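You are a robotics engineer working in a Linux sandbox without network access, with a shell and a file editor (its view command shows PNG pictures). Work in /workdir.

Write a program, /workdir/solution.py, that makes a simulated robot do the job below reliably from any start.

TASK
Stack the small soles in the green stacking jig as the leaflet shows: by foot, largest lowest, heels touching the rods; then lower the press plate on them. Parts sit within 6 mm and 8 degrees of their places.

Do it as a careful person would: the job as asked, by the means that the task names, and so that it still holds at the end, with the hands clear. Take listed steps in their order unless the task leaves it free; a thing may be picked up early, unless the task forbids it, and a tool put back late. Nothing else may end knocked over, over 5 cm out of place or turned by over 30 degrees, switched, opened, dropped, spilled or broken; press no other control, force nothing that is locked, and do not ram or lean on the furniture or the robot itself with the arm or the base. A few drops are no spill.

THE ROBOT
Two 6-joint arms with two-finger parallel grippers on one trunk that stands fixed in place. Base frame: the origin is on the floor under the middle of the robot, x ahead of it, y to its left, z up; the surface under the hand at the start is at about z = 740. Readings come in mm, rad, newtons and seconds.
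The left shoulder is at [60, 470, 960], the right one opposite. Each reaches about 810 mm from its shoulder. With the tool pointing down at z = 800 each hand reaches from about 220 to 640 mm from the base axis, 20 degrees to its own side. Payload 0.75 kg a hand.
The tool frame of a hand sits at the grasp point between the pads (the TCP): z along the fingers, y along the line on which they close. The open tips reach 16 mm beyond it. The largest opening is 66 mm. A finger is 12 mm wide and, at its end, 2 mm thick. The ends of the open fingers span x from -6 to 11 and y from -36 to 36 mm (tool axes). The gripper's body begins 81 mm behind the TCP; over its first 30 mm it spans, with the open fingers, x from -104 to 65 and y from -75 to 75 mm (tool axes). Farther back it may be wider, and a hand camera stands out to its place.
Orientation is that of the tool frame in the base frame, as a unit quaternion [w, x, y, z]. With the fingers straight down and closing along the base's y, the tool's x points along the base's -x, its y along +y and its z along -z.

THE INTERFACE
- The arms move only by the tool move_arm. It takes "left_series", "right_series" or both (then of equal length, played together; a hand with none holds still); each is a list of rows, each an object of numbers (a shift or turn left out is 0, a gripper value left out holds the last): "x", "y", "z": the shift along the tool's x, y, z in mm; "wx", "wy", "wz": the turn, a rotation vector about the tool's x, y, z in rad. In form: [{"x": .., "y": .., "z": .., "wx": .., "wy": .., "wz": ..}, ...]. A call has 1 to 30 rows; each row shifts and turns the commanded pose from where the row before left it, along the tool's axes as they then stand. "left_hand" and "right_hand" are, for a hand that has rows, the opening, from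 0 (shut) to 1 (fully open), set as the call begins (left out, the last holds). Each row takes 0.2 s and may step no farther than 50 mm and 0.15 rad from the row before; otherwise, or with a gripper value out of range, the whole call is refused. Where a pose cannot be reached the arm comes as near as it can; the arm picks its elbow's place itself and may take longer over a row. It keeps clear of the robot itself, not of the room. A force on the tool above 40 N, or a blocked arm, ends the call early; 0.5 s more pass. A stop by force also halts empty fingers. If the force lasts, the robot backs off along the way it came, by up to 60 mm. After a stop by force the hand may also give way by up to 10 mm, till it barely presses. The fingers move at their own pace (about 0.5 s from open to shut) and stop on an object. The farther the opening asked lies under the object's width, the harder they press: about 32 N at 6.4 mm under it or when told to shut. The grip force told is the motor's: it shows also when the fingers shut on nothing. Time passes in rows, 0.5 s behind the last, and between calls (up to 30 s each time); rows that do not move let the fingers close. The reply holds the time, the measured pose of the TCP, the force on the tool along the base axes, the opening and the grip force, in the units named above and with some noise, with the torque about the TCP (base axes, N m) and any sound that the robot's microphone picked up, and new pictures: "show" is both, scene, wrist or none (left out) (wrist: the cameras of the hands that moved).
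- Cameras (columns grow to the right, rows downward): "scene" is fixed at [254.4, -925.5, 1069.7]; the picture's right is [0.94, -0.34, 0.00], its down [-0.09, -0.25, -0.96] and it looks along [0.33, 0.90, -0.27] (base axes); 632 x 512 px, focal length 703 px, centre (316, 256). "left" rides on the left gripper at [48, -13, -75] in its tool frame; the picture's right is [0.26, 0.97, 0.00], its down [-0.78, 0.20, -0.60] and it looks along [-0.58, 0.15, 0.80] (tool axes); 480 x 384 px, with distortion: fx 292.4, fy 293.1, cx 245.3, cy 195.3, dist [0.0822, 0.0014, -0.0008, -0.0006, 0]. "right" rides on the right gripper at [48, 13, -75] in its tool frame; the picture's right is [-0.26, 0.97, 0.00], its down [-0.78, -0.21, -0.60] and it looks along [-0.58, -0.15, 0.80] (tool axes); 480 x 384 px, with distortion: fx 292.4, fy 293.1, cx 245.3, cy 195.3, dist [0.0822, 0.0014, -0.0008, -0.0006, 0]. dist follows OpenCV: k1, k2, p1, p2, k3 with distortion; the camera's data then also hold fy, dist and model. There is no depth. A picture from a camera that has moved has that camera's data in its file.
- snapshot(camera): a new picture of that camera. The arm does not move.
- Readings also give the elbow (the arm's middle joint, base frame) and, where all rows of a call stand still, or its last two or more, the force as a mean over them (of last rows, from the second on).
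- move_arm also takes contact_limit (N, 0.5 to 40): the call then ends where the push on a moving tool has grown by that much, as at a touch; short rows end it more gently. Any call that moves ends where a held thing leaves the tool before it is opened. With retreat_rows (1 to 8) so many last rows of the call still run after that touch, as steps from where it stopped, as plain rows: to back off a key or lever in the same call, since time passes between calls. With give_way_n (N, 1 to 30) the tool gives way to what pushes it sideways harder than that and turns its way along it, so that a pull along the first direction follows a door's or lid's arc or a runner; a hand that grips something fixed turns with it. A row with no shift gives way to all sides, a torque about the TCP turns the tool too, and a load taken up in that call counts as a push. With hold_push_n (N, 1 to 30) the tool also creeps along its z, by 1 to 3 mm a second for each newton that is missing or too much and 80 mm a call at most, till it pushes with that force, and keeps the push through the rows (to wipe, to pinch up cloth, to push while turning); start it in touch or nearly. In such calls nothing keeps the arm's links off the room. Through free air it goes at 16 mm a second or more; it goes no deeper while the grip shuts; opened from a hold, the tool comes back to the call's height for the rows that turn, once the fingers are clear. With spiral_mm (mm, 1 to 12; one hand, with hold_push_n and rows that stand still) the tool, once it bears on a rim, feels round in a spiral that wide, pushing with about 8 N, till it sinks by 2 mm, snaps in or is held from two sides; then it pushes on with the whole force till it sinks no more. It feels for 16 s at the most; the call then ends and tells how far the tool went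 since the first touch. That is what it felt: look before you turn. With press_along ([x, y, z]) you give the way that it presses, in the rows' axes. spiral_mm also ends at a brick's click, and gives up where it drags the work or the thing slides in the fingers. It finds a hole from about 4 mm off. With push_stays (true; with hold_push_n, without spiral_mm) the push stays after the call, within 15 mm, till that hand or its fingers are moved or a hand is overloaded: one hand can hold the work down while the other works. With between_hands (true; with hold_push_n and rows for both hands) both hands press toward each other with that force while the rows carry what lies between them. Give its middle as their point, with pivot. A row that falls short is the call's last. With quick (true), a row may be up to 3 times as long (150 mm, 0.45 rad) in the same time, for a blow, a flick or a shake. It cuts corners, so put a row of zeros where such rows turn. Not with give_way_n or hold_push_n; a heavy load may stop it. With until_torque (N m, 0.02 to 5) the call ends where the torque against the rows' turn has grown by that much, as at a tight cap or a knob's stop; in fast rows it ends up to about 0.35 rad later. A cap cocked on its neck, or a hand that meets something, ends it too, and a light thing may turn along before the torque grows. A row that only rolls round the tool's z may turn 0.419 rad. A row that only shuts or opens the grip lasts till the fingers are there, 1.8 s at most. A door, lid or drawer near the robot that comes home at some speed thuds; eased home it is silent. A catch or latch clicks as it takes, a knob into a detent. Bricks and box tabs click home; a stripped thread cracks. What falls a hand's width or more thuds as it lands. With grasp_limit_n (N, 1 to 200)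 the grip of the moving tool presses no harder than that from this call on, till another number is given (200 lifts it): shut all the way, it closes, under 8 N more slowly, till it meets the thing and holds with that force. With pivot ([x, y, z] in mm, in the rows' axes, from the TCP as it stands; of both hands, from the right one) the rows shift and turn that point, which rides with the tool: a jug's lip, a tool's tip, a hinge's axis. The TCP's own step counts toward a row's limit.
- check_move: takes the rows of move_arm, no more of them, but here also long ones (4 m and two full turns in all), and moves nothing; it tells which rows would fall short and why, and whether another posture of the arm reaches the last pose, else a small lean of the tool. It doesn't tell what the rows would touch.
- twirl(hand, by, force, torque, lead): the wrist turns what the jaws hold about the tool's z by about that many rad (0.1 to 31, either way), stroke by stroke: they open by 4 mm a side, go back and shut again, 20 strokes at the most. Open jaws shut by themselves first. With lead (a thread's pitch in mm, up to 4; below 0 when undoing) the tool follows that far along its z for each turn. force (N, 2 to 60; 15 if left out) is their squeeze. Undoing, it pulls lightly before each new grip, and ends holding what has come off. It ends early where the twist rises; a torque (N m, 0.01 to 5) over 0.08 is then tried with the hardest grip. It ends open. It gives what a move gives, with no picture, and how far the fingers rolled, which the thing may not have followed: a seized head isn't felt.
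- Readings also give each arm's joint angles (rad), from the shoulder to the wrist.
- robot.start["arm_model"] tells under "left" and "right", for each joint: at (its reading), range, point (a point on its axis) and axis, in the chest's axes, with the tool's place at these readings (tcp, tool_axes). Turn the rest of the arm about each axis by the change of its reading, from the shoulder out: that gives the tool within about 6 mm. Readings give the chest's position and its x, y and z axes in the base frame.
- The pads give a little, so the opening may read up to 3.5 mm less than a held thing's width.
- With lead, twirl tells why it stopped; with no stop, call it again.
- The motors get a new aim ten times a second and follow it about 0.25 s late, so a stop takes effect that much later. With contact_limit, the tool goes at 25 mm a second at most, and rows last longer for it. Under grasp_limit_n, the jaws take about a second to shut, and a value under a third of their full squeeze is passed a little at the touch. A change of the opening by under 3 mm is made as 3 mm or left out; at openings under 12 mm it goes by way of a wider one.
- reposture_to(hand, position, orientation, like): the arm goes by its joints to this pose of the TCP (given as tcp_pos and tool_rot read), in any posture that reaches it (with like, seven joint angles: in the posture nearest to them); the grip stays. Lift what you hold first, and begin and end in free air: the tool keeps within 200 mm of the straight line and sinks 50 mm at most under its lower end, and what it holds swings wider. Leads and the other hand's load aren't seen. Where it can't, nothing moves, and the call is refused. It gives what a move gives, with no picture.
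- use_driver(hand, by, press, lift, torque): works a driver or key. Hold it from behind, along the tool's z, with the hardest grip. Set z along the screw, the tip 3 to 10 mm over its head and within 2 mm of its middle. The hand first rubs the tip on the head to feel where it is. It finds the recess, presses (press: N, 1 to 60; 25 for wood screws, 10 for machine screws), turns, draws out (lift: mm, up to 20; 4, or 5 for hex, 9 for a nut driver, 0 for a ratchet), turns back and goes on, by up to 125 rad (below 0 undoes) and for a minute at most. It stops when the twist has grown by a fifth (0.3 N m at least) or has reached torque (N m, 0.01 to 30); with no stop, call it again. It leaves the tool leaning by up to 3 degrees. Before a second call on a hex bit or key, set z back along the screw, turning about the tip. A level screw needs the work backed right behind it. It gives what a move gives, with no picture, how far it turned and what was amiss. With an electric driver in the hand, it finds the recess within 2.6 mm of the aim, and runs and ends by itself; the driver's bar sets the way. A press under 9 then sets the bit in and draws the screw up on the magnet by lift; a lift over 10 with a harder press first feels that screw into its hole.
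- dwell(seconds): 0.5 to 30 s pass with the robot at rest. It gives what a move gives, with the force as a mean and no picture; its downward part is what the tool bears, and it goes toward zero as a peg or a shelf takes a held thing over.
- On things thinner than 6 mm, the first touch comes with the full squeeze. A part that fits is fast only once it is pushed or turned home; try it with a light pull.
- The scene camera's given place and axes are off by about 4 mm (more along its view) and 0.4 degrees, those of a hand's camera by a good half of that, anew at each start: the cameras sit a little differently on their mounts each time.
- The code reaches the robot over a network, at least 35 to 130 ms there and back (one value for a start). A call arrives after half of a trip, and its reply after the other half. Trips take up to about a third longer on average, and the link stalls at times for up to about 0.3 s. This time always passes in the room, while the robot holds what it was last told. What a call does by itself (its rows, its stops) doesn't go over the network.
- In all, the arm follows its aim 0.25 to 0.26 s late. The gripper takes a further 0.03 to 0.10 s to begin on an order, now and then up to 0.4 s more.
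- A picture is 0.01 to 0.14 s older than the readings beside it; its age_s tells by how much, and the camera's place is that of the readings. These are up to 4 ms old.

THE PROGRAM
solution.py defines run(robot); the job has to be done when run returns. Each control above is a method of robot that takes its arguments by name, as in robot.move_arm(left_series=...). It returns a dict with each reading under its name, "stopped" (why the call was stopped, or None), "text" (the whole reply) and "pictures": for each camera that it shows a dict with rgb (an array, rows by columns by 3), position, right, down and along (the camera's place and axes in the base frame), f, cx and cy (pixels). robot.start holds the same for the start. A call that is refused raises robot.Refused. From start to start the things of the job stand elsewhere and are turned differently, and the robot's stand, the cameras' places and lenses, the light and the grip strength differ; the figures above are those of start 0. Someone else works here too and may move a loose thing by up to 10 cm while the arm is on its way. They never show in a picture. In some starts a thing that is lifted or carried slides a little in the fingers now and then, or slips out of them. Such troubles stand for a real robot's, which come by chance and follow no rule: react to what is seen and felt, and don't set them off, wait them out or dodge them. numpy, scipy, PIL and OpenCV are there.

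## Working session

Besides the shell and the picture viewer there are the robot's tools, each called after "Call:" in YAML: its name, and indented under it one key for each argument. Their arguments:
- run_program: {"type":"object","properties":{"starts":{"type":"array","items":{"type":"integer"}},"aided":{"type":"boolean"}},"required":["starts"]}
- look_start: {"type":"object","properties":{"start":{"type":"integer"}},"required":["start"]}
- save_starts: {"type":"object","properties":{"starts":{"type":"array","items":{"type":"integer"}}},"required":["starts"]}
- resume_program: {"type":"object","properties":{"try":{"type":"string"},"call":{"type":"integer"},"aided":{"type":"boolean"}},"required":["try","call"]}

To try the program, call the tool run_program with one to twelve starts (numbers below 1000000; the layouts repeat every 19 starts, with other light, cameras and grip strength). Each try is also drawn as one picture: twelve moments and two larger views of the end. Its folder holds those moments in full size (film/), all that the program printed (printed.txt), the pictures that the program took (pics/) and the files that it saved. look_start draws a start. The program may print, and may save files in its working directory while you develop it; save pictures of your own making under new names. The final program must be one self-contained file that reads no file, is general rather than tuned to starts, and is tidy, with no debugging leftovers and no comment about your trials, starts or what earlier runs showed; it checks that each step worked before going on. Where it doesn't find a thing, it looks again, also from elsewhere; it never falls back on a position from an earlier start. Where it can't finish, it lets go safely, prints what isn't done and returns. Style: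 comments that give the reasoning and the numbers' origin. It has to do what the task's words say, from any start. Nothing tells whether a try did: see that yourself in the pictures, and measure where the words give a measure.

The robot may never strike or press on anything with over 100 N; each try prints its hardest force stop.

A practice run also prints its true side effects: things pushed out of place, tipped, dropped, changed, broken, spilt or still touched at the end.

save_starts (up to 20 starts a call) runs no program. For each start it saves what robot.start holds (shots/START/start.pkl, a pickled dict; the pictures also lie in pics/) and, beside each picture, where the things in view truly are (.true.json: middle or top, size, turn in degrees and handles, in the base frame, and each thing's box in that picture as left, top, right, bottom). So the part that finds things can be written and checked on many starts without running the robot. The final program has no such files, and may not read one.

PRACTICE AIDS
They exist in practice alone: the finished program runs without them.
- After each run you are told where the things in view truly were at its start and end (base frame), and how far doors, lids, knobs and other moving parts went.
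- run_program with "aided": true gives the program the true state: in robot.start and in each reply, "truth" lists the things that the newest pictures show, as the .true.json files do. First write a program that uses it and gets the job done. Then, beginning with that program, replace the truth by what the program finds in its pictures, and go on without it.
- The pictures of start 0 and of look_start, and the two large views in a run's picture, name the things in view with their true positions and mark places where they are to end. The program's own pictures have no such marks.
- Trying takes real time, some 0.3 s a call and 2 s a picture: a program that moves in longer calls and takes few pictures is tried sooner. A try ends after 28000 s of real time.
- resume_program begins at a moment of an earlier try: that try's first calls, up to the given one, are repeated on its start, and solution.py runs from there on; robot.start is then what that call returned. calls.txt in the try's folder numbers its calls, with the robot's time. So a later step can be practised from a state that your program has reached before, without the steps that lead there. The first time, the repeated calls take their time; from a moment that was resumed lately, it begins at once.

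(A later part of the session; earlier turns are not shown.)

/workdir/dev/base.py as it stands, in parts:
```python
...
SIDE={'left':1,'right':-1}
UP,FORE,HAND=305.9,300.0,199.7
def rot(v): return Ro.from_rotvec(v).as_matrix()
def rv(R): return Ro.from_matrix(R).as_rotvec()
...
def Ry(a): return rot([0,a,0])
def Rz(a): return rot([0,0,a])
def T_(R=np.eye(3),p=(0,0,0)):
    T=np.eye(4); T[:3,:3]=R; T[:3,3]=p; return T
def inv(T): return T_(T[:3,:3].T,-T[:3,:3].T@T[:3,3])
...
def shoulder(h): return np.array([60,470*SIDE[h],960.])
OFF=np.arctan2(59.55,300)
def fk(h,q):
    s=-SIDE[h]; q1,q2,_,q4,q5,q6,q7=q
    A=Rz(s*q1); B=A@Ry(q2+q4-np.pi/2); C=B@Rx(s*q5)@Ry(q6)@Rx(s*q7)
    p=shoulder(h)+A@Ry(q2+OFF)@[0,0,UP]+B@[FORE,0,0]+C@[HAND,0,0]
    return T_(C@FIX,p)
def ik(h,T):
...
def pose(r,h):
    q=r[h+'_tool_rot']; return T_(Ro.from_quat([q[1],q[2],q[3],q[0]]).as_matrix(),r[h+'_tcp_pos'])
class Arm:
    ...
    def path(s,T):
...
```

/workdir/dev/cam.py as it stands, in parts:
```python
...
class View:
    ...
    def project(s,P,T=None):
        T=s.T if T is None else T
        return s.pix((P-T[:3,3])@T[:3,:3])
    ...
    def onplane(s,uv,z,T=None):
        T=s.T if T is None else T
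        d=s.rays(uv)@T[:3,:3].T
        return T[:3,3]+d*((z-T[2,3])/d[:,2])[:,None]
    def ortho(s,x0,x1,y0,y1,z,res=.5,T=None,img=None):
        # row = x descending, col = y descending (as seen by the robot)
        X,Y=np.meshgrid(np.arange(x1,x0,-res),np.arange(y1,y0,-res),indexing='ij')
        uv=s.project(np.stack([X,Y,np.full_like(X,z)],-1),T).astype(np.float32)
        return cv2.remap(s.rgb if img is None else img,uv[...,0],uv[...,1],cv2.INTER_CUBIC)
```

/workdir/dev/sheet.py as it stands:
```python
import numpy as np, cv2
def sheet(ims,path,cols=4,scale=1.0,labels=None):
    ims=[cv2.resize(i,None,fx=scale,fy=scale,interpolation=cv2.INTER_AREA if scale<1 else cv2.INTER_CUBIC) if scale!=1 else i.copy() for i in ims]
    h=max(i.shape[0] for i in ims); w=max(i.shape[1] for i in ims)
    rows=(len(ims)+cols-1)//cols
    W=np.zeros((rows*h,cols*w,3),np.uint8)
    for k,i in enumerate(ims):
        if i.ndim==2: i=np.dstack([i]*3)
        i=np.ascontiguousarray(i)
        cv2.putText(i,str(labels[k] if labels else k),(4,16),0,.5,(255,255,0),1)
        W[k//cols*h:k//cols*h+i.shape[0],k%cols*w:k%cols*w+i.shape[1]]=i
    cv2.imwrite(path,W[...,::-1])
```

View /workdir/v/a.png

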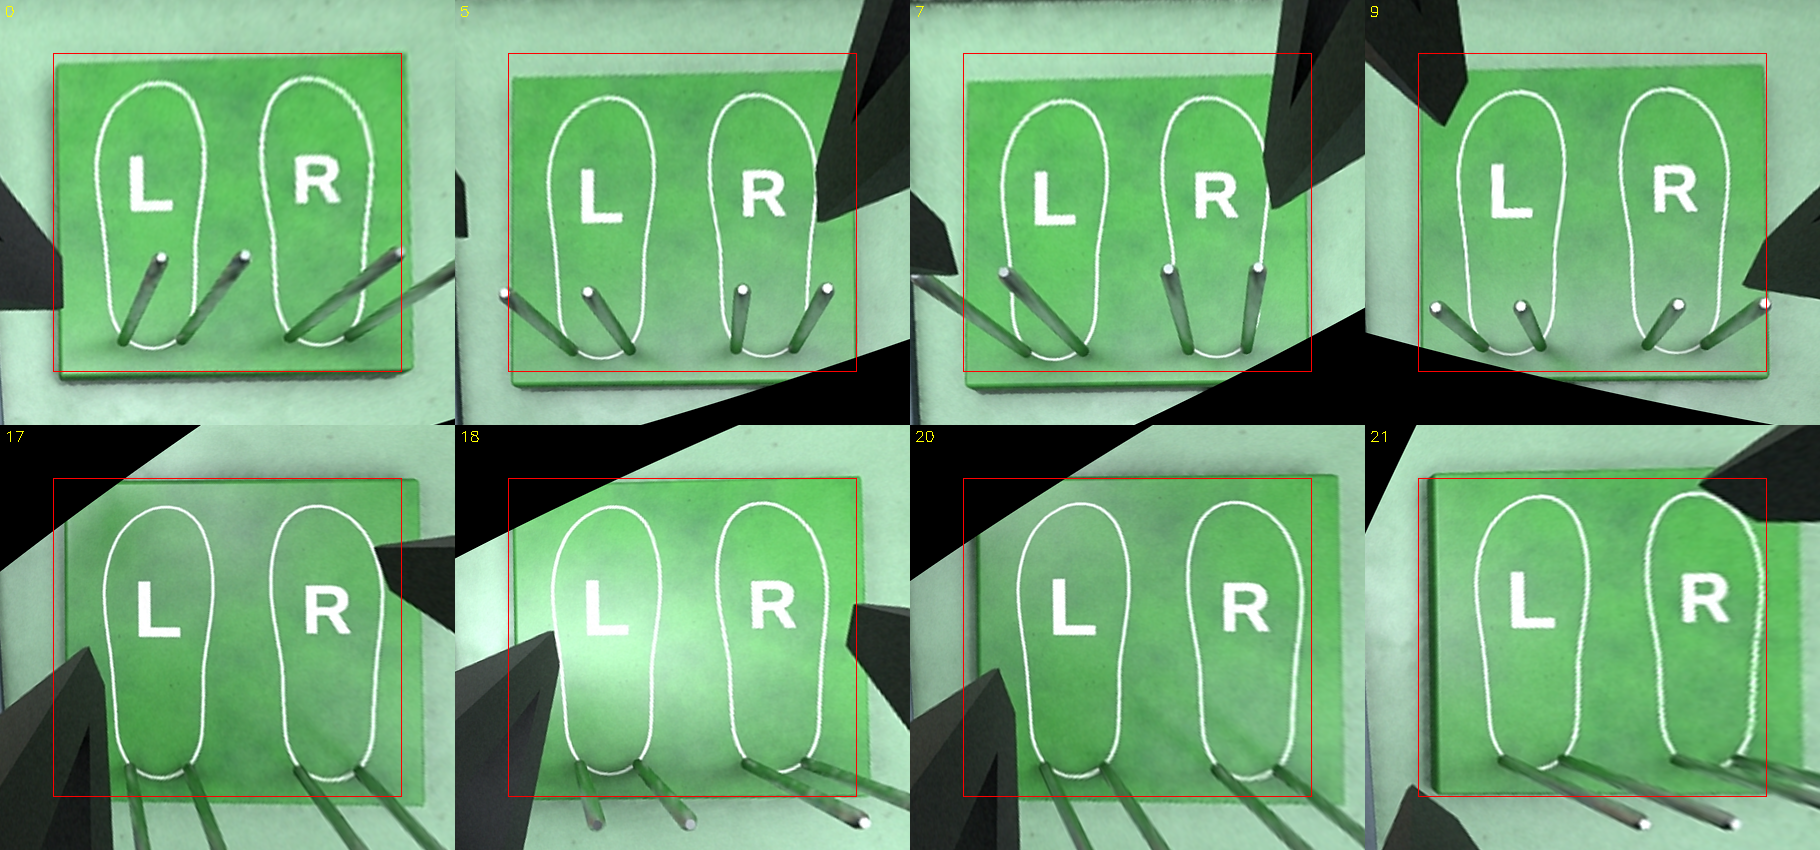

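```bash
cd /workdir; cat > dev/jigba.py <<'E'
import sys; sys.path.insert(0,'/workdir/dev')
from sheet import *; from cam import *
from scipy.ndimage import gaussian_filter1d
from scipy.interpolate import splprep, splev
def resample(P,n):
    Q=np.r_[P,P[:1]]; s=np.r_[0,np.cumsum(np.linalg.norm(np.diff(Q,axis=0),axis=1))]
    t=np.arange(n)*s[-1]/n
    return np.c_[np.interp(t,s,Q[:,0]),np.interp(t,s,Q[:,1])]
def prof(img,uv,n,half,step=.5):
    t=np.arange(-half,half+.01,step)
    m=(uv[:,None]+t[None,:,None]*n[:,None]).astype(np.float32)
    return t,cv2.remap(img,m[...,0],m[...,1],cv2.INTER_LINEAR,borderMode=cv2.BORDER_REPLICATE)
def peak(t,S):
    i=np.clip(S.argmax(1),1,S.shape[1]-2); k=np.arange(len(S))
    a,b,c=S[k,i-1],S[k,i],S[k,i+1]
    d=np.clip((a-c)/(2*np.minimum(a-2*b+c,-1e-6)),-1,1)
    return t[i]+d*(t[1]-t[0]),b
def normals(v,P,D,T):
    uv=v.project(P,T); t=v.project(P+.5*D,T)-uv; t/=np.linalg.norm(t,axis=1)[:,None]+1e-9
    return uv,np.c_[t[:,1],-t[:,0]]
def okmask(v):
    dark=(cv2.GaussianBlur(v.rgb.max(2),(0,0),1)<0.42*np.percentile(v.rgb.max(2),80)).astype(np.uint8)
    dark=cv2.morphologyEx(dark,cv2.MORPH_OPEN,np.ones((9,9),np.uint8))
    m=cv2.dilate(dark,np.ones((9,9),np.uint8))==0
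    m[:3]=m[-3:]=0; m[:,:3]=m[:,-3:]=0
    return m
def inside(m,uv):
    i=np.round(uv).astype(int); ok=(i[:,0]>=0)&(i[:,0]<m.shape[1])&(i[:,1]>=0)&(i[:,1]<m.shape[0])
    ok[ok]=m[i[ok,1],i[ok,0]]; return ok
def outline3(O):
    P=[];D=[]
    for s in (1,-1):
        Q=O*[1,s]; d=np.roll(Q,-1,0)-np.roll(Q,1,0); d/=np.linalg.norm(d,axis=1)[:,None]
        P.append(np.c_[Q,np.zeros(len(Q))]); D.append(np.c_[d,np.zeros(len(Q))])
    return np.vstack(P),np.vstack(D)
def ridge(v,P,D,T,half):
    uv,n=normals(v,P,D,T)
    t,S=prof(v.white,uv,n,half+2)
    S=gaussian_filter1d(S,1.5,axis=1)-gaussian_filter1d(S,6,axis=1)
    S[:,:4]=S[:,-4:]=0
    d,b=peak(t,S); q=uv+d[:,None]*n
    return q,n,inside(v.ok,uv)&inside(v.ok,q)&(b>4)
def step(v,P,q,n,w,T,sig):
    def res(x): return ((v.project(P,T@T_(rot(x[:3]),x[3:]))-q)*n).sum(1)
    x=np.zeros(6)
    for it in range(4):
        r=res(x); J=np.column_stack([(res(x+e*k)-r)/k for e,k in zip(np.eye(6),[1e-4]*3+[1e-2]*3)])
        W=w/(1+(r/sig)**2)**2
        x-=np.linalg.solve(J.T@(W[:,None]*J)+np.diag([100]*3+[.002]*3),J.T@(W*r))
    return T@T_(rot(x[:3]),x[3:]),res(x)
def prep(v):
    v.white=np.minimum(v.rgb[...,0],v.rgb[...,2]).astype(np.float32); v.ok=okmask(v)
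def coarse(v,O,T):
    r=cv2.GaussianBlur(v.white,(0,0),.8)-cv2.GaussianBlur(v.white,(0,0),3)
    f=v.rgb.astype(np.float32); g=cv2.blur(f[...,1]-np.maximum(f[...,0],f[...,2]),(9,9))/(cv2.blur(f[...,1],(9,9))+1)
    r=np.clip(r,0,20)*(g>.15)*v.ok
    r=cv2.GaussianBlur(r.astype(np.float32),(0,0),2.5)
    P,_=outline3(O); best=(-1,None)
    for a in np.radians(np.arange(-6,7,2)):
        for dz in (-12,0,12):
            T1=T@T_(Rz(a)); T1[2,3]+=dz
            uv=v.project(P,T1); i=np.round(uv).astype(int)+60
            tpl=np.zeros((384+120,480+120),np.float32); ok=(i>=0).all(1)&(i[:,0]<600)&(i[:,1]<504); np.add.at(tpl,(i[ok,1],i[ok,0]),1)
            S=cv2.matchTemplate(tpl,r,cv2.TM_CCORR); _,m,_,loc=cv2.minMaxLoc(S)
            if m>best[0]: best=(m,T1,60-np.array(loc),uv)
    _,T1,sh,uv=best
    ok=inside(np.ones((384,480),bool),uv+sh); q=np.r_[uv[ok]+sh,uv[ok]+sh]; n=np.r_[np.tile([1.,0],(ok.sum(),1)),np.tile([0,1.],(ok.sum(),1))]
    return step(v,np.r_[P[ok],P[ok]],q,n,np.ones(len(q)),T1,1e3)[0]
def track(v,O,T,halves=(8,6,4,3,2,2)):
    P,D=outline3(O)
    for half in halves:
        q,n,ok=ridge(v,P,D,T,half)
        T,r=step(v,P[ok],q[ok],n[ok],np.ones(ok.sum()),T,half/3)
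    return T,r,ok,q
def load(runs):
    V=[]
    for run in runs:
        tr,log=pickle.load(open(f'/workdir/runs/{run}/log.pkl','rb'))
        J=T_(p=tr['stacking jig']['centre'][:2]+[752])
        for h,T,r in log[1:]:
            v=View(r['pictures'][h]); v.h=h; v.run=run; v.J=J; v.cmd=T; v.tcp=pose(r,h); v.q=np.array(r[h+'_joint angles']); v.tr=tr; v.T=inv(J)@v.read; prep(v); V.append(v)
    return V
if __name__=='__main__':
    V=load(['004_start12','004_start7'])
    # left outline read off the rectified view 18
    px=np.array([[612,506],[640,515],[657,545],[661,590],[655,660],[652,720],[645,755],[630,769],[610,774],[588,768],[572,750],[566,720],[560,660],[552,590],[557,548],[580,517]],float)
    O=np.c_[140-(px[:,1]-425)*.66,150-(px[:,0]-455)*.66]+[0,5]
    tck,_=splprep(np.r_[O,O[:1]].T,s=0,per=1); O=resample(np.array(splev(np.linspace(0,1,400,endpoint=False),tck)).T,150)
    for v in V: v.T=coarse(v,O,v.T)
    for it in range(8):
        acc=[[] for _ in O]; P,D=outline3(O); st=[]
        for v in V:
            v.T,r,ok,q=track(v,O,v.T,(8,6,4,3,2,2) if it<2 else (3,2))
            st.append((ok.sum(),np.median(abs(r))))
            X=v.onplane(q,0)
            for k in np.where(ok)[0]:
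                s=1 if k<len(O) else -1
                acc[k%len(O)].append((X[k,:2]-P[k,:2])*[1,s])
        O=resample(gaussian_filter1d(O+np.array([np.median(a,0) if a else [0,0] for a in acc]),.6,axis=0,mode='wrap'),150)
        print(it,np.median(st,0),np.max(st,0),np.min(st,0),O.min(0),O.max(0))
    pickle.dump((O,[v.T for v in V]),open('/workdir/dev/jig0.pkl','wb'))
    M=np.median([v.ortho(-125,125,-135,135,0,.25) for v in V[:44]],0).astype(np.uint8)
    cv2.imwrite('/workdir/v/a.png',M[...,::-1])
E
time python3 dev/jigba.py
```

```text
0 [268.           0.36198338] [297.           0.67402205] [205.           0.24892197] [-90.44110718  18.91574446] [87.26370073 90.45127575]
1 [2.73000000e+02 1.96505134e-01] [299.           0.32208536] [2.12000000e+02 1.15493689e-01] [-90.75547973  18.88016839] [87.39057829 90.26121741]
2 [2.73000000e+02 1.28007567e-01] [3.00000000e+02 1.90015323e-01] [2.15000000e+02 5.70622122e-02] [-90.7834204   18.85034965] [87.47333092 90.10835867]
3 [2.74000000e+02 6.84445805e-02] [3.0000000e+02 1.3245392e-01] [2.15000000e+02 3.03572468e-02] [-90.64297983  18.83139536] [87.40030851 90.05853091]
4 [2.74000000e+02 5.48335752e-02] [3.00000000e+02 9.43081444e-02] [2.14000000e+02 2.22831774e-02] [-90.48328978  18.82700356] [87.32349976 90.03918247]
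5 [2.74000000e+02 4.87895993e-02] [3.00000000e+02 8.01667087e-02] [2.14000000e+02 2.02771029e-02] [-90.32662164  18.82507501] [87.24570406 90.02641706]
6 [2.74500000e+02 4.28433589e-02] [3.00000000e+02 6.81953467e-02] [2.13000000e+02 2.22577067e-02] [-90.18625934  18.82172473] [87.17118131 90.01735645]
7 [2.74000000e+02 4.01937255e-02] [3.00000000e+02 6.10655815e-02] [2.13000000e+02 2.32861192e-02] [-90.0627085   18.81995807] [87.1027778  90.00602027]
real	0m24.852s
user	0m21.932s
sys	0m3.556s
```

View /workdir/v/a.png

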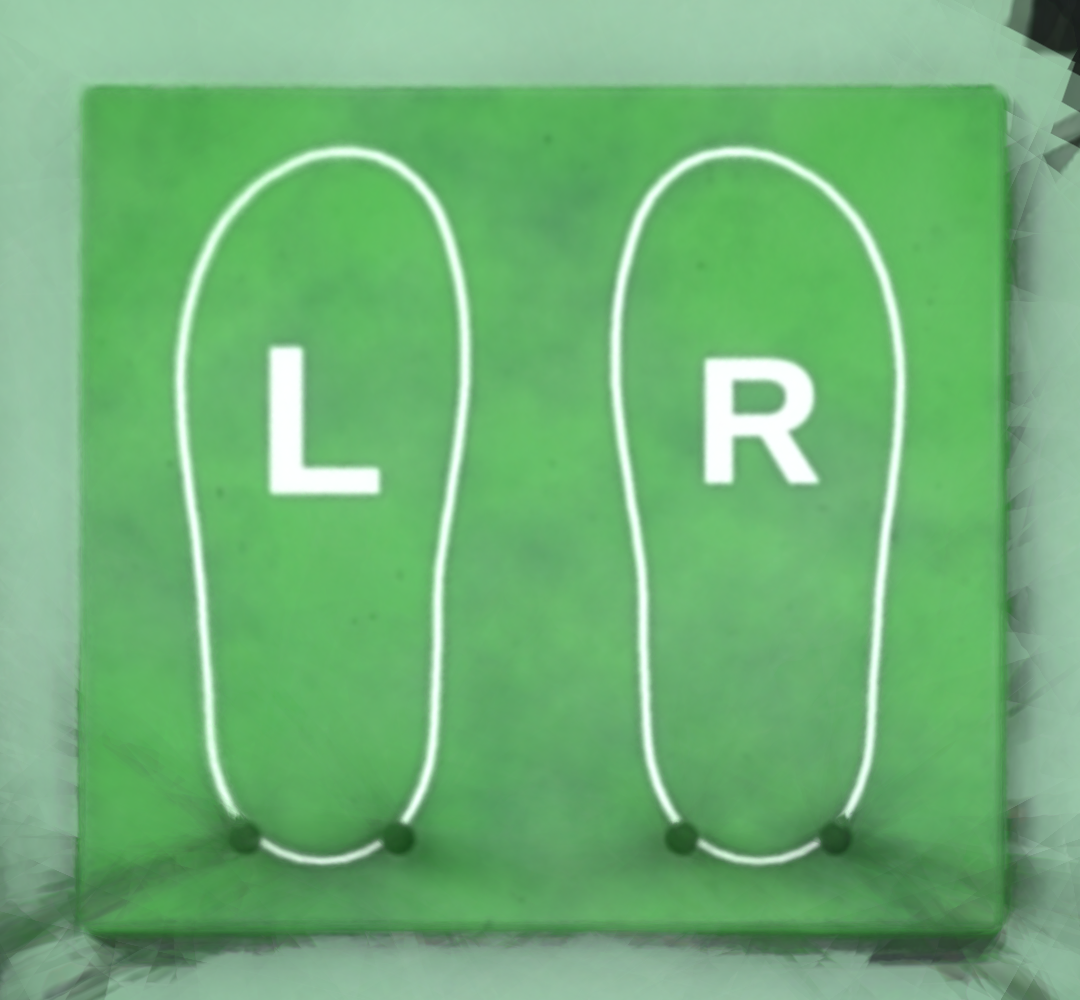

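```bash
cd /workdir; cat > dev/jigba2.py <<'E'
from jigba import *
np.set_printoptions(precision=2,suppress=True,linewidth=170)
V=load(['004_start12','004_start7'])
O,Ts=pickle.load(open('/workdir/dev/jig0.pkl','rb'))
for v,T in zip(V,Ts): v.T=T
# refine without shrinking
for it in range(4):
    acc=[[] for _ in O]; P,D=outline3(O)
    for v in V:
        v.T,r,ok,q=track(v,O,v.T,(2,)); X=v.onplane(q,0)
        for k in np.where(ok)[0]: acc[k%len(O)].append((X[k,:2]-P[k,:2])*[1,1 if k<len(O) else -1])
    O=O+gaussian_filter1d(np.array([np.median(a,0) if a else [0,0] for a in acc]),.8,axis=0,mode='wrap')
E=[]
for ax,s,e in [(0,1,103.5),(0,-1,108),(1,1,115),(1,-1,116)]:
    out=[]
    for v in V:
        P=np.zeros((40,3)); P[:,ax]=s*e; P[:,1-ax]=np.linspace(-90,90,40); D=np.zeros((40,3)); D[:,1-ax]=1
        c=v.T[:3,3]
        if s*c[ax]>e-10: continue
        uv,n=normals(v,P,D,v.T); t,S=prof(v.rgb.astype(np.float32),uv,n,5)
        G=np.linalg.norm(gaussian_filter1d(S,1.5,axis=1,order=1),axis=2); d,b=peak(t,G)
        ok=inside(v.ok,uv)&(b>4)
        if ok.sum()>12:
            X=v.onplane(uv+d[:,None]*n,0)[ok]; out.append((np.degrees(np.arctan2(e-s*c[ax],c[2])),np.median(X[:,ax])*s))
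    out=np.array(out); print(ax,s,len(out),np.polyfit(np.tan(np.radians(out[:,0])),out[:,1],1),np.median(out[:,1]),out[:,1].std()); 
pickle.dump((O,[v.T for v in V]),open('/workdir/dev/jig1.pkl','wb'))
ims=[]
for z in (96,98,100,102):
    ims.append(np.median([v.ortho(-97,-73,-88,88,z,.15) for v in V[:44] if inside(v.ok,v.project(np.array([[-85,35,z],[-85,-35,z]]))).any()],0).astype(np.uint8))
# side views of one rod
for k in (6,12,13,16,23,27):
    v=V[k]; c=v.T[:3,3]; out=[]
    for y in (73.8,35.5,-35.5,-73.8):
        b=np.array([-84.5,y,0]); d=np.cross([0,0,1],c-b); d/=np.linalg.norm(d)
        Z,U=np.meshgrid(np.arange(108,70,-.2),np.arange(-8,8,.2),indexing='ij')
        uv=v.project(b+U[...,None]*d+Z[...,None]*[0,0,1.]).astype(np.float32); out.append(cv2.remap(v.rgb,uv[...,0],uv[...,1],cv2.INTER_CUBIC))
    ims.append(np.hstack(out))
A=np.vstack(ims[:4]); B=np.vstack([np.hstack(ims[4:7]),np.hstack(ims[7:])]); B=np.pad(B,((0,0),(0,A.shape[1]-B.shape[1]),(0,0)))
cv2.imwrite('/workdir/v/a.png',np.vstack([A,B])[...,::-1])
E
cd dev; time python3 jigba2.py
```

```text
0 1 84 [ -1.89 104.53] 103.05929676785291 0.8299940209850687
0 -1 45 [ -1.73 107.54] 106.88835983923794 0.3952808003923694
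1 1 67 [ -1.92 116.14] 114.65152669111725 0.7968418976211991
1 -1 56 [ -1.96 116.22] 114.68322294875219 0.7687834316181108
real	0m5.431s
user	0m5.352s
sys	0m0.527s
```

View /workdir/v/a.png

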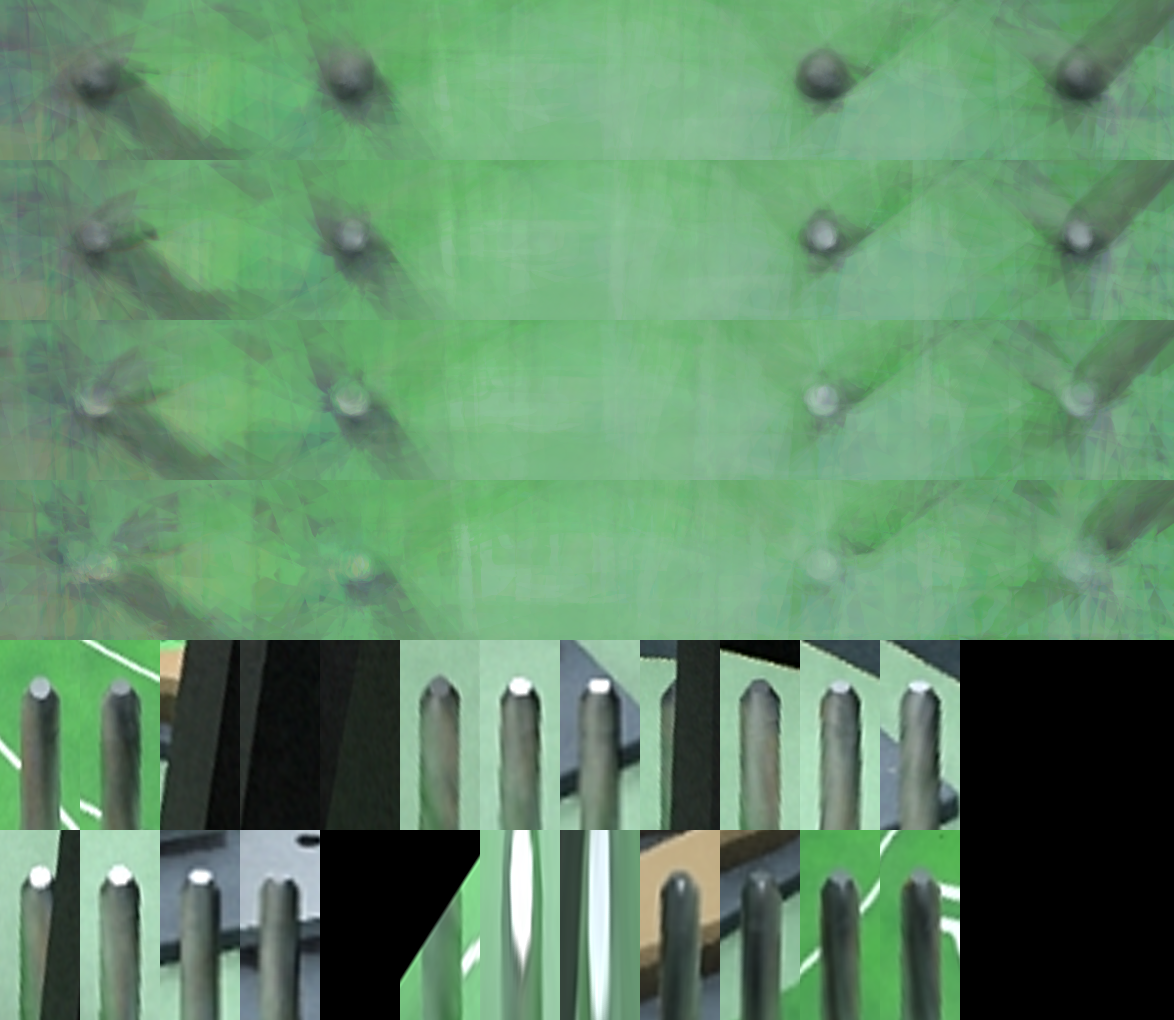

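```bash
cd /workdir; cat > dev/armerr.py <<'E'
from jigba import *
from scipy.optimize import least_squares
np.set_printoptions(precision=2,suppress=True,linewidth=170)
V=load(['004_start12','004_start7'])
O,Ts=pickle.load(open('/workdir/dev/jig1.pkl','rb'))
O=(O+[1.5,0])/1.01
for v,T in zip(V,Ts):
    T=T.copy(); T[:3,3]=(T[:3,3]+[1.5,0,0])/1.01; v.T=T
pickle.dump((O,[v.T for v in V]),open('/workdir/dev/jig2.pkl','wb'))
data=[]
for v in V:
    data.append(dict(run=v.run,h=v.h,tcp=v.tcp,cam=v.read,true=v.J@v.T,cmd=v.cmd,q=v.q))
pickle.dump(data,open('/workdir/dev/armdata.pkl','wb'))
for run in ['004_start12']:
  for h in SIDE:
    print(run,h)
    for v in V:
        if v.run==run and v.h==h:
            M=inv(v.tcp)@v.read; tt=v.J@v.T@inv(M)
            print(v.q[[0,1,3,4,5,6]],'dp',tt[:3,3]-v.tcp[:3,3],'drot',np.degrees(rv(tt[:3,:3]@v.tcp[:3,:3].T)),'dq',np.degrees(ik(h,tt)[0]-ik(h,v.tcp)[0])[[0,1,3,4,5,6]])
E
cd dev; python3 armerr.py
```

```text
004_start12 left
[ 0.56 -0.33  2.17  0.55  0.98  0.35] dp [-0.27 -1.59 -2.65] drot [ 1.34 -0.84 -0.63] dq [ 1.23  0.34 -0.23 -1.93 -0.57  0.99]
[ 0.87  0.44  1.54 -0.07  0.93  1.59] dp [ 2.84 -3.02 -0.89] drot [ 0.92 -1.23 -0.86] dq [ 0.52  0.75 -0.97 -1.74  0.16  0.34]
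[ 0.82 -0.3   2.35  0.23  0.65  0.31] dp [-0.91 -2.78 -1.53] drot [ 0.93 -1.03 -1.06] dq [ 1.28  0.47 -0.22 -2.14 -0.44  1.27]
[ 0.87  0.12  1.88 -0.11  1.01  0.3 ] dp [-0.03 -3.21 -1.66] drot [ 0.83 -1.21 -0.94] dq [ 1.04  0.46 -0.15 -1.76 -0.36  0.88]
[ 0.95  0.13  1.93 -0.21  0.66  2.05] dp [ 2.16 -2.77  0.  ] drot [ 0.84 -1.28 -1.04] dq [ 0.5   0.55 -0.58 -1.92  0.03  0.4 ]
[ 0.95  0.27  1.45 -0.04  1.36  0.99] dp [ 1.76 -3.25 -1.49] drot [ 0.86 -1.5  -0.46] dq [ 0.83  0.65 -0.59 -1.79 -0.18  0.64]
[ 0.69  0.03  2.14  0.07  0.65 -0.32] dp [-2.65 -2.98 -2.41] drot [ 0.92 -0.82 -1.2 ] dq [ 1.23  0.25  0.22 -1.94 -0.54  1.17]
[ 1.03  0.33  1.49 -0.14  1.25  1.26] dp [ 2.45 -3.77 -0.97] drot [ 0.75 -1.56 -0.66] dq [ 0.71  0.79 -0.82 -1.82 -0.03  0.48]
[ 0.87  0.21  1.51 -0.04  1.4   0.23] dp [-0.05 -2.82 -2.01] drot [ 0.94 -1.36 -0.47] dq [ 1.03  0.37 -0.07 -1.69 -0.39  0.84]
[ 0.87  0.34  1.36 -0.01  1.44  0.4 ] dp [ 0.19 -3.21 -2.24] drot [ 0.98 -1.42 -0.41] dq [ 0.99  0.48 -0.29 -1.74 -0.32  0.82]
[ 0.86  0.4   1.6  -0.09  0.9   1.73] dp [ 2.79 -2.78 -0.85] drot [ 0.94 -1.25 -0.94] dq [ 0.53  0.68 -0.82 -1.81  0.07  0.36]
[ 0.68  0.05  2.08 -0.28  0.49 -1.56] dp [-1.98 -0.73 -2.83] drot [ 1.08 -0.6  -1.17] dq [ 0.59  0.16  0.48 -1.86 -0.35  0.59]
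[ 0.65  0.53  1.31 -0.02  1.27 -1.79] dp [-1.45  1.4  -1.6 ] drot [ 1.46 -0.81 -0.63] dq [ 0.64 -0.14  0.59 -1.73 -0.18  0.47]
[ 0.63  0.53  1.41  0.04  1.11 -2.12] dp [-1.51  1.75 -2.27] drot [ 1.47 -0.77 -0.83] dq [ 0.59 -0.09  0.58 -1.8  -0.24  0.41]
[0.61 0.41 1.29 0.16 1.08 2.83] dp [ 1.51  1.36 -3.13] drot [ 1.6  -0.98 -0.4 ] dq [ 0.44  0.28 -0.02 -2.   -0.18  0.31]
[ 0.79  0.18  1.82 -0.31  0.85 -1.46] dp [-1.36  0.02 -1.74] drot [ 1.1  -0.84 -0.95] dq [ 0.65  0.01  0.54 -1.72 -0.25  0.52]
[ 0.55  0.33  1.68  0.1   1.03 -1.66] dp [-2.59  0.89 -2.72] drot [ 1.39 -0.58 -0.94] dq [ 0.72 -0.1   0.62 -1.68 -0.33  0.48]
[ 0.55  0.59  1.09  0.03  1.39 -2.22] dp [-0.77  1.76 -2.5 ] drot [ 1.61 -0.7  -0.41] dq [ 0.54 -0.1   0.62 -1.77 -0.28  0.32]
[ 0.77  0.16  1.89 -0.37  0.66 -2.  ] dp [-0.8   0.37 -1.65] drot [ 1.2  -0.85 -0.99] dq [ 0.49  0.06  0.44 -1.93 -0.16  0.53]
[ 0.68 -0.23  2.14 -0.3   0.83 -1.37] dp [-1.3   0.24 -1.46] drot [ 1.22 -0.77 -0.83] dq [ 0.82 -0.08  0.55 -1.85 -0.12  0.73]
[ 0.37  0.47  1.29  0.29  1.29 -2.49] dp [-1.37  2.19 -4.16] drot [ 1.71 -0.29 -0.61] dq [ 0.47  0.03  0.43 -1.73 -0.15  0.15]
[ 0.28  0.07  1.72  0.21  1.21 -2.  ] dp [-2.42  1.8  -2.98] drot [ 1.69 -0.21 -0.64] dq [ 0.67 -0.19  0.6  -1.77 -0.19  0.4 ]
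004_start12 right
[ 1.19  0.62  1.13 -0.08  0.98  0.96] dp [-7.72  8.53  4.71] drot [ 3.36 -0.36 -2.29] dq [ 1.21 -1.02  1.78 -1.11 -3.69  4.48]
[0.91 0.72 1.   0.4  0.96 1.38] dp [-3.51  4.36  3.62] drot [ 1.9  -0.26 -3.24] dq [ 0.88 -1.73  3.17 -0.25 -4.39  3.02]
[1.   0.37 1.6  0.13 0.75 0.17] dp [-4.67  7.    4.17] drot [ 2.8  -0.65 -2.58] dq [ 1.13 -0.99  1.6  -0.68 -3.68  3.99]
[ 1.12  0.63  0.97 -0.03  0.95  2.02] dp [-7.27  5.96  6.22] drot [ 3.35 -0.06 -2.22] dq [ 1.06 -1.6   2.75 -1.11 -4.07  4.28]
[ 0.83 -0.09  1.96  0.31  0.86 -0.28] dp [-3.17  3.98  3.4 ] drot [ 2.07 -0.81 -3.06] dq [ 1.32 -1.42  1.63 -0.76 -3.37  4.18]
[ 1.25  0.61  1.21 -0.35  1.13  0.48] dp [-8.63 10.    3.4 ] drot [ 3.85 -0.6  -1.59] dq [ 1.18 -0.86  1.29 -0.64 -3.12  4.32]
[ 1.36  0.98  0.6  -0.37  1.36  1.04] dp [-9.29  9.66  4.37] drot [ 4.04 -0.46 -1.61] dq [ 1.11 -1.4   2.41 -0.72 -3.68  4.54]
[ 0.95  0.85  0.85  0.19  1.26 -0.06] dp [-4.02  7.23  2.07] drot [ 2.09 -1.15 -3.17] dq [ 0.91 -1.86  3.46 -0.33 -4.65  3.4 ]
[ 1.25  0.66  0.92 -0.12  1.35  0.88] dp [-6.94  8.15  3.78] drot [ 3.36 -0.71 -2.44] dq [ 1.08 -1.34  2.15 -0.64 -3.77  4.14]
[1.04 0.51 1.27 0.14 0.92 1.04] dp [-5.09  6.51  4.57] drot [ 2.77 -0.53 -2.77] dq [ 1.08 -1.25  2.08 -0.81 -3.93  3.99]
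[ 1.25  0.37  1.29 -0.15  1.18  0.84] dp [-7.34  8.01  4.15] drot [ 3.52 -0.45 -2.24] dq [ 1.22 -1.04  1.48 -0.78 -3.37  4.32]
[ 1.12  0.31  1.49 -0.49  0.99 -1.12] dp [-8.68  9.33  4.14] drot [ 3.97 -0.46 -1.05] dq [ 1.24 -0.96  1.29 -0.75 -2.72  4.44]
[ 0.96  0.42  1.36 -0.32  0.85 -1.58] dp [-7.41  7.86  4.64] drot [ 3.72 -0.59 -1.35] dq [ 1.03 -1.24  2.01 -0.94 -3.31  4.41]
[ 0.89  0.69  0.77 -0.07  1.5  -1.39] dp [-3.64  6.95  2.3 ] drot [ 2.58 -1.56 -2.65] dq [ 0.83 -2.07  3.64 -0.35 -4.3   3.84]
[ 0.82  0.8   0.71  0.06  1.38 -1.56] dp [-3.65  6.17  2.55] drot [ 2.28 -1.33 -2.91] dq [ 0.8  -2.52  4.64 -0.39 -4.91  3.54]
[ 0.87  0.7   0.91 -0.09  1.15 -2.06] dp [-4.72  6.84  4.01] drot [ 2.93 -1.14 -2.3 ] dq [ 0.86 -1.82  3.21 -0.57 -4.05  3.91]
[ 0.94  0.3   1.56 -0.22  0.83 -1.41] dp [-6.83  7.93  4.48] drot [ 3.42 -0.83 -1.75] dq [ 1.19 -1.18  1.77 -1.03 -3.2   4.53]
[ 0.84  0.56  1.2  -0.05  0.86 -2.14] dp [-5.27  6.38  4.81] drot [ 3.04 -0.87 -2.1 ] dq [ 0.91 -1.47  2.54 -0.78 -3.77  3.97]
[ 0.69  0.66  1.    0.28  1.32 -1.67] dp [-2.3   4.62  0.86] drot [ 1.28 -1.22 -3.33] dq [ 0.72 -1.92  3.47 -0.27 -4.28  3.06]
[ 0.81  0.71  0.92  0.1   1.17 -1.76] dp [-3.78  5.97  3.34] drot [ 2.37 -1.08 -2.84] dq [ 0.83 -1.93  3.46 -0.43 -4.32  3.54]
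[ 0.95  0.6   0.99 -0.25  1.13 -2.  ] dp [-6.41  7.58  4.74] drot [ 3.37 -1.12 -1.83] dq [ 1.02 -1.65  2.75 -0.86 -3.66  4.33]
[ 0.9   0.71  0.85 -0.06  1.3  -1.47] dp [-4.46  7.04  2.92] drot [ 2.78 -1.27 -2.51] dq [ 0.87 -1.94  3.51 -0.46 -4.32  3.84]
```

```bash
cd /workdir; cat > dev/armfit.py <<'E'
from base import *
from scipy.optimize import least_squares
np.set_printoptions(precision=2,suppress=True,linewidth=190)
data=pickle.load(open('/workdir/dev/armdata.pkl','rb'))
I=[0,1,3,4,5,6]
def torques(h,q):
    # unit lever arms of three lumped masses about each joint
    def pts(q):
        T=fk(h,q); s=-SIDE[h]; e=shoulder(h)+Rz(s*q[0])@Ry(q[1]+OFF)@[0,0,UP]; w=T[:3,3]-HAND*T[:3,2]
        return 1.0*e[2]+0.6*w[2]+0.9*(T@[-10,0,-110,1])[2]
    return np.array([-(pts(q+1e-4*e)-pts(q))/1e-4 for e in np.eye(7)])*9.81e-3
for d in data:
    d['qq']=ik(d['h'],d['tcp'])[0]; d['tau']=torques(d['h'],d['qq']); d['M']=inv(d['tcp'])@d['cam']; d['lag']=ik(d['h'],d['cmd'])[0]-d['qq']
def model(d,p,parts):
    k=0; q=d['qq'].copy(); B=np.eye(4); C=np.eye(4)
    for n in parts:
        if n=='off': q[I]+=np.radians(p[k:k+6]); k+=6
        if n=='cam': C=T_(rot(np.radians(p[k:k+3])),p[k+3:k+6]); k+=6
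        if n=='base': S=T_(p=shoulder(d['h'])); B=S@T_(rot(np.radians(p[k:k+3])),p[k+3:k+6])@inv(S); k+=6
        if n=='basep': B=T_(p=p[k:k+3]); k+=3
        if n=='comp': q[[1,3,4,5]]+=np.radians(p[k:k+4])*d['tau'][[1,3,4,5]]; k+=4
        if n=='sign': q[[4,5]]+=np.radians(p[k:k+2])*np.tanh(d['tau'][[4,5]]/.05); k+=2
        if n=='lag': q[I]+=np.radians(p[k:k+6])*np.sign(d['lag'][I]); k+=6
        if n=='gain': q[I]+=np.radians(p[k:k+6])*q[I]; k+=6
    return B@fk(d['h'],q)@C@d['M']
N=dict(off=6,cam=6,base=6,basep=3,comp=4,sign=2,lag=6,gain=6)
for parts in (['off','cam'],['off','cam','basep'],['off','cam','basep','comp'],['off','cam','basep','comp','sign'],['off','cam','basep','comp','lag'],['off','cam','base','comp','gain']):
    print(parts)
    for run in sorted({d['run'] for d in data}):
        for h in SIDE:
            D=[d for d in data if d['run']==run and d['h']==h]
            def res(p):
                r=[]
                for d in D:
                    E=inv(d['true'])@model(d,p,parts); r.append(np.r_[E[:3,3],np.degrees(rv(E[:3,:3]))*3])
                return np.r_[np.ravel(r),p*.15]
            s=least_squares(res,np.zeros(sum(N[n] for n in parts))); r=s.fun[:len(D)*6].reshape(-1,6)
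            print('  ',h[0],'%.2f mm %.2f deg'%(r[:,:3].std(),r[:,3:].std()/3),s.x)
E
cd dev; python3 armfit.py
```

```text
['off', 'cam']
   l 0.32 mm 0.05 deg [ 0.68  0.19 -0.04 -1.8  -0.09  0.25  0.16 -0.1  -0.25 -0.64 -2.95  0.82]
   r 1.06 mm 0.20 deg [ 0.97 -0.82  1.82 -0.75 -3.69  2.01 -0.12 -0.12  2.01  0.09  1.55 -3.12]
   l 0.64 mm 0.08 deg [ 0.8   0.33  0.04 -2.12 -0.44  1.57 -0.07  0.02 -1.57 -1.49  0.35  3.58]
   r 0.98 mm 0.19 deg [ 2.02  0.29  0.35 -4.39 -1.57  0.07 -0.22 -0.01  0.07  0.01  2.59 -0.55]
['off', 'cam', 'basep']
   l 0.25 mm 0.04 deg [ 0.56  0.04  0.06 -1.77 -0.03  0.18  0.15 -0.11 -0.18 -0.5  -2.87 -0.17  0.12 -1.35 -1.51]
   r 0.40 mm 0.04 deg [ 0.32 -0.15 -0.11 -0.39 -2.61  1.59 -0.1  -0.11  1.59 -0.22  0.28 -1.34 -7.95 -1.05 -2.86]
   l 0.58 mm 0.05 deg [ 0.45  0.18  0.2  -2.01 -0.46  1.39 -0.08  0.02 -1.39 -1.21  0.75  2.71 -1.55 -2.81 -1.19]
   r 0.58 mm 0.05 deg [ 1.05  0.48 -0.37 -4.07 -1.21 -0.47 -0.21 -0.03 -0.46  0.58  1.24 -1.26 -7.62  4.61 -3.  ]
['off', 'cam', 'basep', 'comp']
   l 0.23 mm 0.04 deg [ 0.57 -0.11  0.34 -1.78 -0.05  0.19  0.15 -0.12 -0.19 -0.56 -2.88  0.16  0.28 -1.38 -1.5   0.01 -0.06  0.15  0.33]
   r 0.40 mm 0.04 deg [ 0.32 -0.28 -0.36 -0.39 -2.62  1.6  -0.1  -0.12  1.6  -0.24  0.29 -1.13 -7.88 -0.98 -2.93  0.01  0.06  0.14  0.08]
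   l 0.56 mm 0.05 deg [ 0.46 -0.08  0.99 -2.01 -0.45  1.4  -0.08  0.03 -1.4  -1.19  0.74  2.49 -1.25 -2.89 -2.09  0.02 -0.18 -0.13  0.32]
   r 0.54 mm 0.05 deg [ 1.07  0.23  1.92 -4.08 -1.22 -0.46 -0.21 -0.05 -0.46  0.5   1.26 -1.42 -7.3   4.77 -3.89  0.02 -0.51  0.06  0.58]
['off', 'cam', 'basep', 'comp', 'sign']
   l 0.23 mm 0.04 deg [ 0.57 -0.11  0.34 -1.78 -0.06  0.19  0.15 -0.12 -0.19 -0.57 -2.89  0.16  0.28 -1.37 -1.5   0.01 -0.06  0.1   0.28  0.01  0.03]
   r 0.40 mm 0.04 deg [ 0.32 -0.28 -0.38 -0.39 -0.63  1.59 -0.1  -0.11  1.59 -0.23  0.29 -1.13 -7.89 -0.99 -2.93  0.01  0.07  0.06  0.14  0.02 -2.01]
   l 0.56 mm 0.05 deg [ 0.47 -0.08  1.1  -2.02 -1.37  1.4  -0.08  0.03 -1.4  -1.21  0.74  2.52 -1.24 -2.86 -2.05  0.02 -0.2  -0.49  0.17  0.07  0.97]
   r 0.52 mm 0.05 deg [ 1.07  0.24  2.04 -4.07  1.14 -0.46 -0.22 -0.06 -0.46  0.47  1.27 -1.38 -7.33  4.74 -3.77  0.02 -0.53 -0.32  0.84  0.09 -2.44]
['off', 'cam', 'basep', 'comp', 'lag']
   l 0.22 mm 0.04 deg [ 0.59 -0.13  0.39 -1.79 -0.04  0.2   0.15 -0.12 -0.2  -0.58 -2.9   0.2   0.37 -1.33 -1.5   0.01 -0.07  0.16  0.37  0.01  0.   -0.    0.01  0.02 -0.01]
   r 0.39 mm 0.04 deg [ 0.32 -0.26 -0.3  -0.39 -2.59  1.59 -0.1  -0.11  1.59 -0.22  0.29 -1.12 -7.92 -0.97 -2.95  0.01  0.05  0.15  0.01  0.    0.01  0.01 -0.    0.03  0.02]
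   l 0.55 mm 0.06 deg [ 0.46 -0.08  0.98 -1.99 -0.46  1.4  -0.09  0.02 -1.4  -1.22  0.78  2.53 -1.26 -2.89 -2.03  0.02 -0.18 -0.17  0.35 -0.   -0.01 -0.01  0.04  0.02 -0.01]
   r 0.51 mm 0.05 deg [ 1.07  0.14  1.91 -4.09 -1.22 -0.46 -0.21 -0.05 -0.46  0.51  1.24 -1.29 -7.31  4.81 -3.84  0.03 -0.5   0.07  0.57  0.   -0.   -0.05  0.   -0.01 -0.  ]
['off', 'cam', 'base', 'comp', 'gain']
   l 0.21 mm 0.04 deg [ 0.29  0.12  0.05 -1.67 -0.18  0.19  0.16 -0.13 -0.19 -0.68 -2.92  0.47 -0.   -0.15 -0.29  0.47 -0.99 -0.9  -0.   -0.02  0.44  0.34  0.    0.16  0.07  0.1   0.08 -0.  ]
   r 0.22 mm 0.03 deg [ 0.06 -0.61 -0.92 -0.63 -2.4   1.54 -0.05 -0.09  1.54 -0.23 -0.13 -0.8   0.11  0.3   0.06 -9.78 -0.22 -2.82  0.05  0.13 -0.13 -0.36  0.09 -0.13  0.13 -0.12 -0.03  0.01]
   l 0.22 mm 0.04 deg [ 0.3   0.75  0.14 -1.6  -0.63  1.47 -0.02  0.01 -1.47 -1.56  0.35  3.55  0.02 -0.63 -0.3   0.59 -0.8  -0.4  -0.05 -0.02  0.58 -0.07  0.06  0.43  0.19  0.25  0.14  0.01]
   r 0.21 mm 0.03 deg [ 0.6   0.05 -0.66 -3.66 -1.22 -0.38 -0.27 -0.07 -0.38  0.23  1.85 -0.98 -0.47 -0.25  0.6  -4.95  2.58 -2.99  0.02  0.06 -0.31  0.14  0.05 -0.04  0.04 -0.12  0.03  0.01]
```

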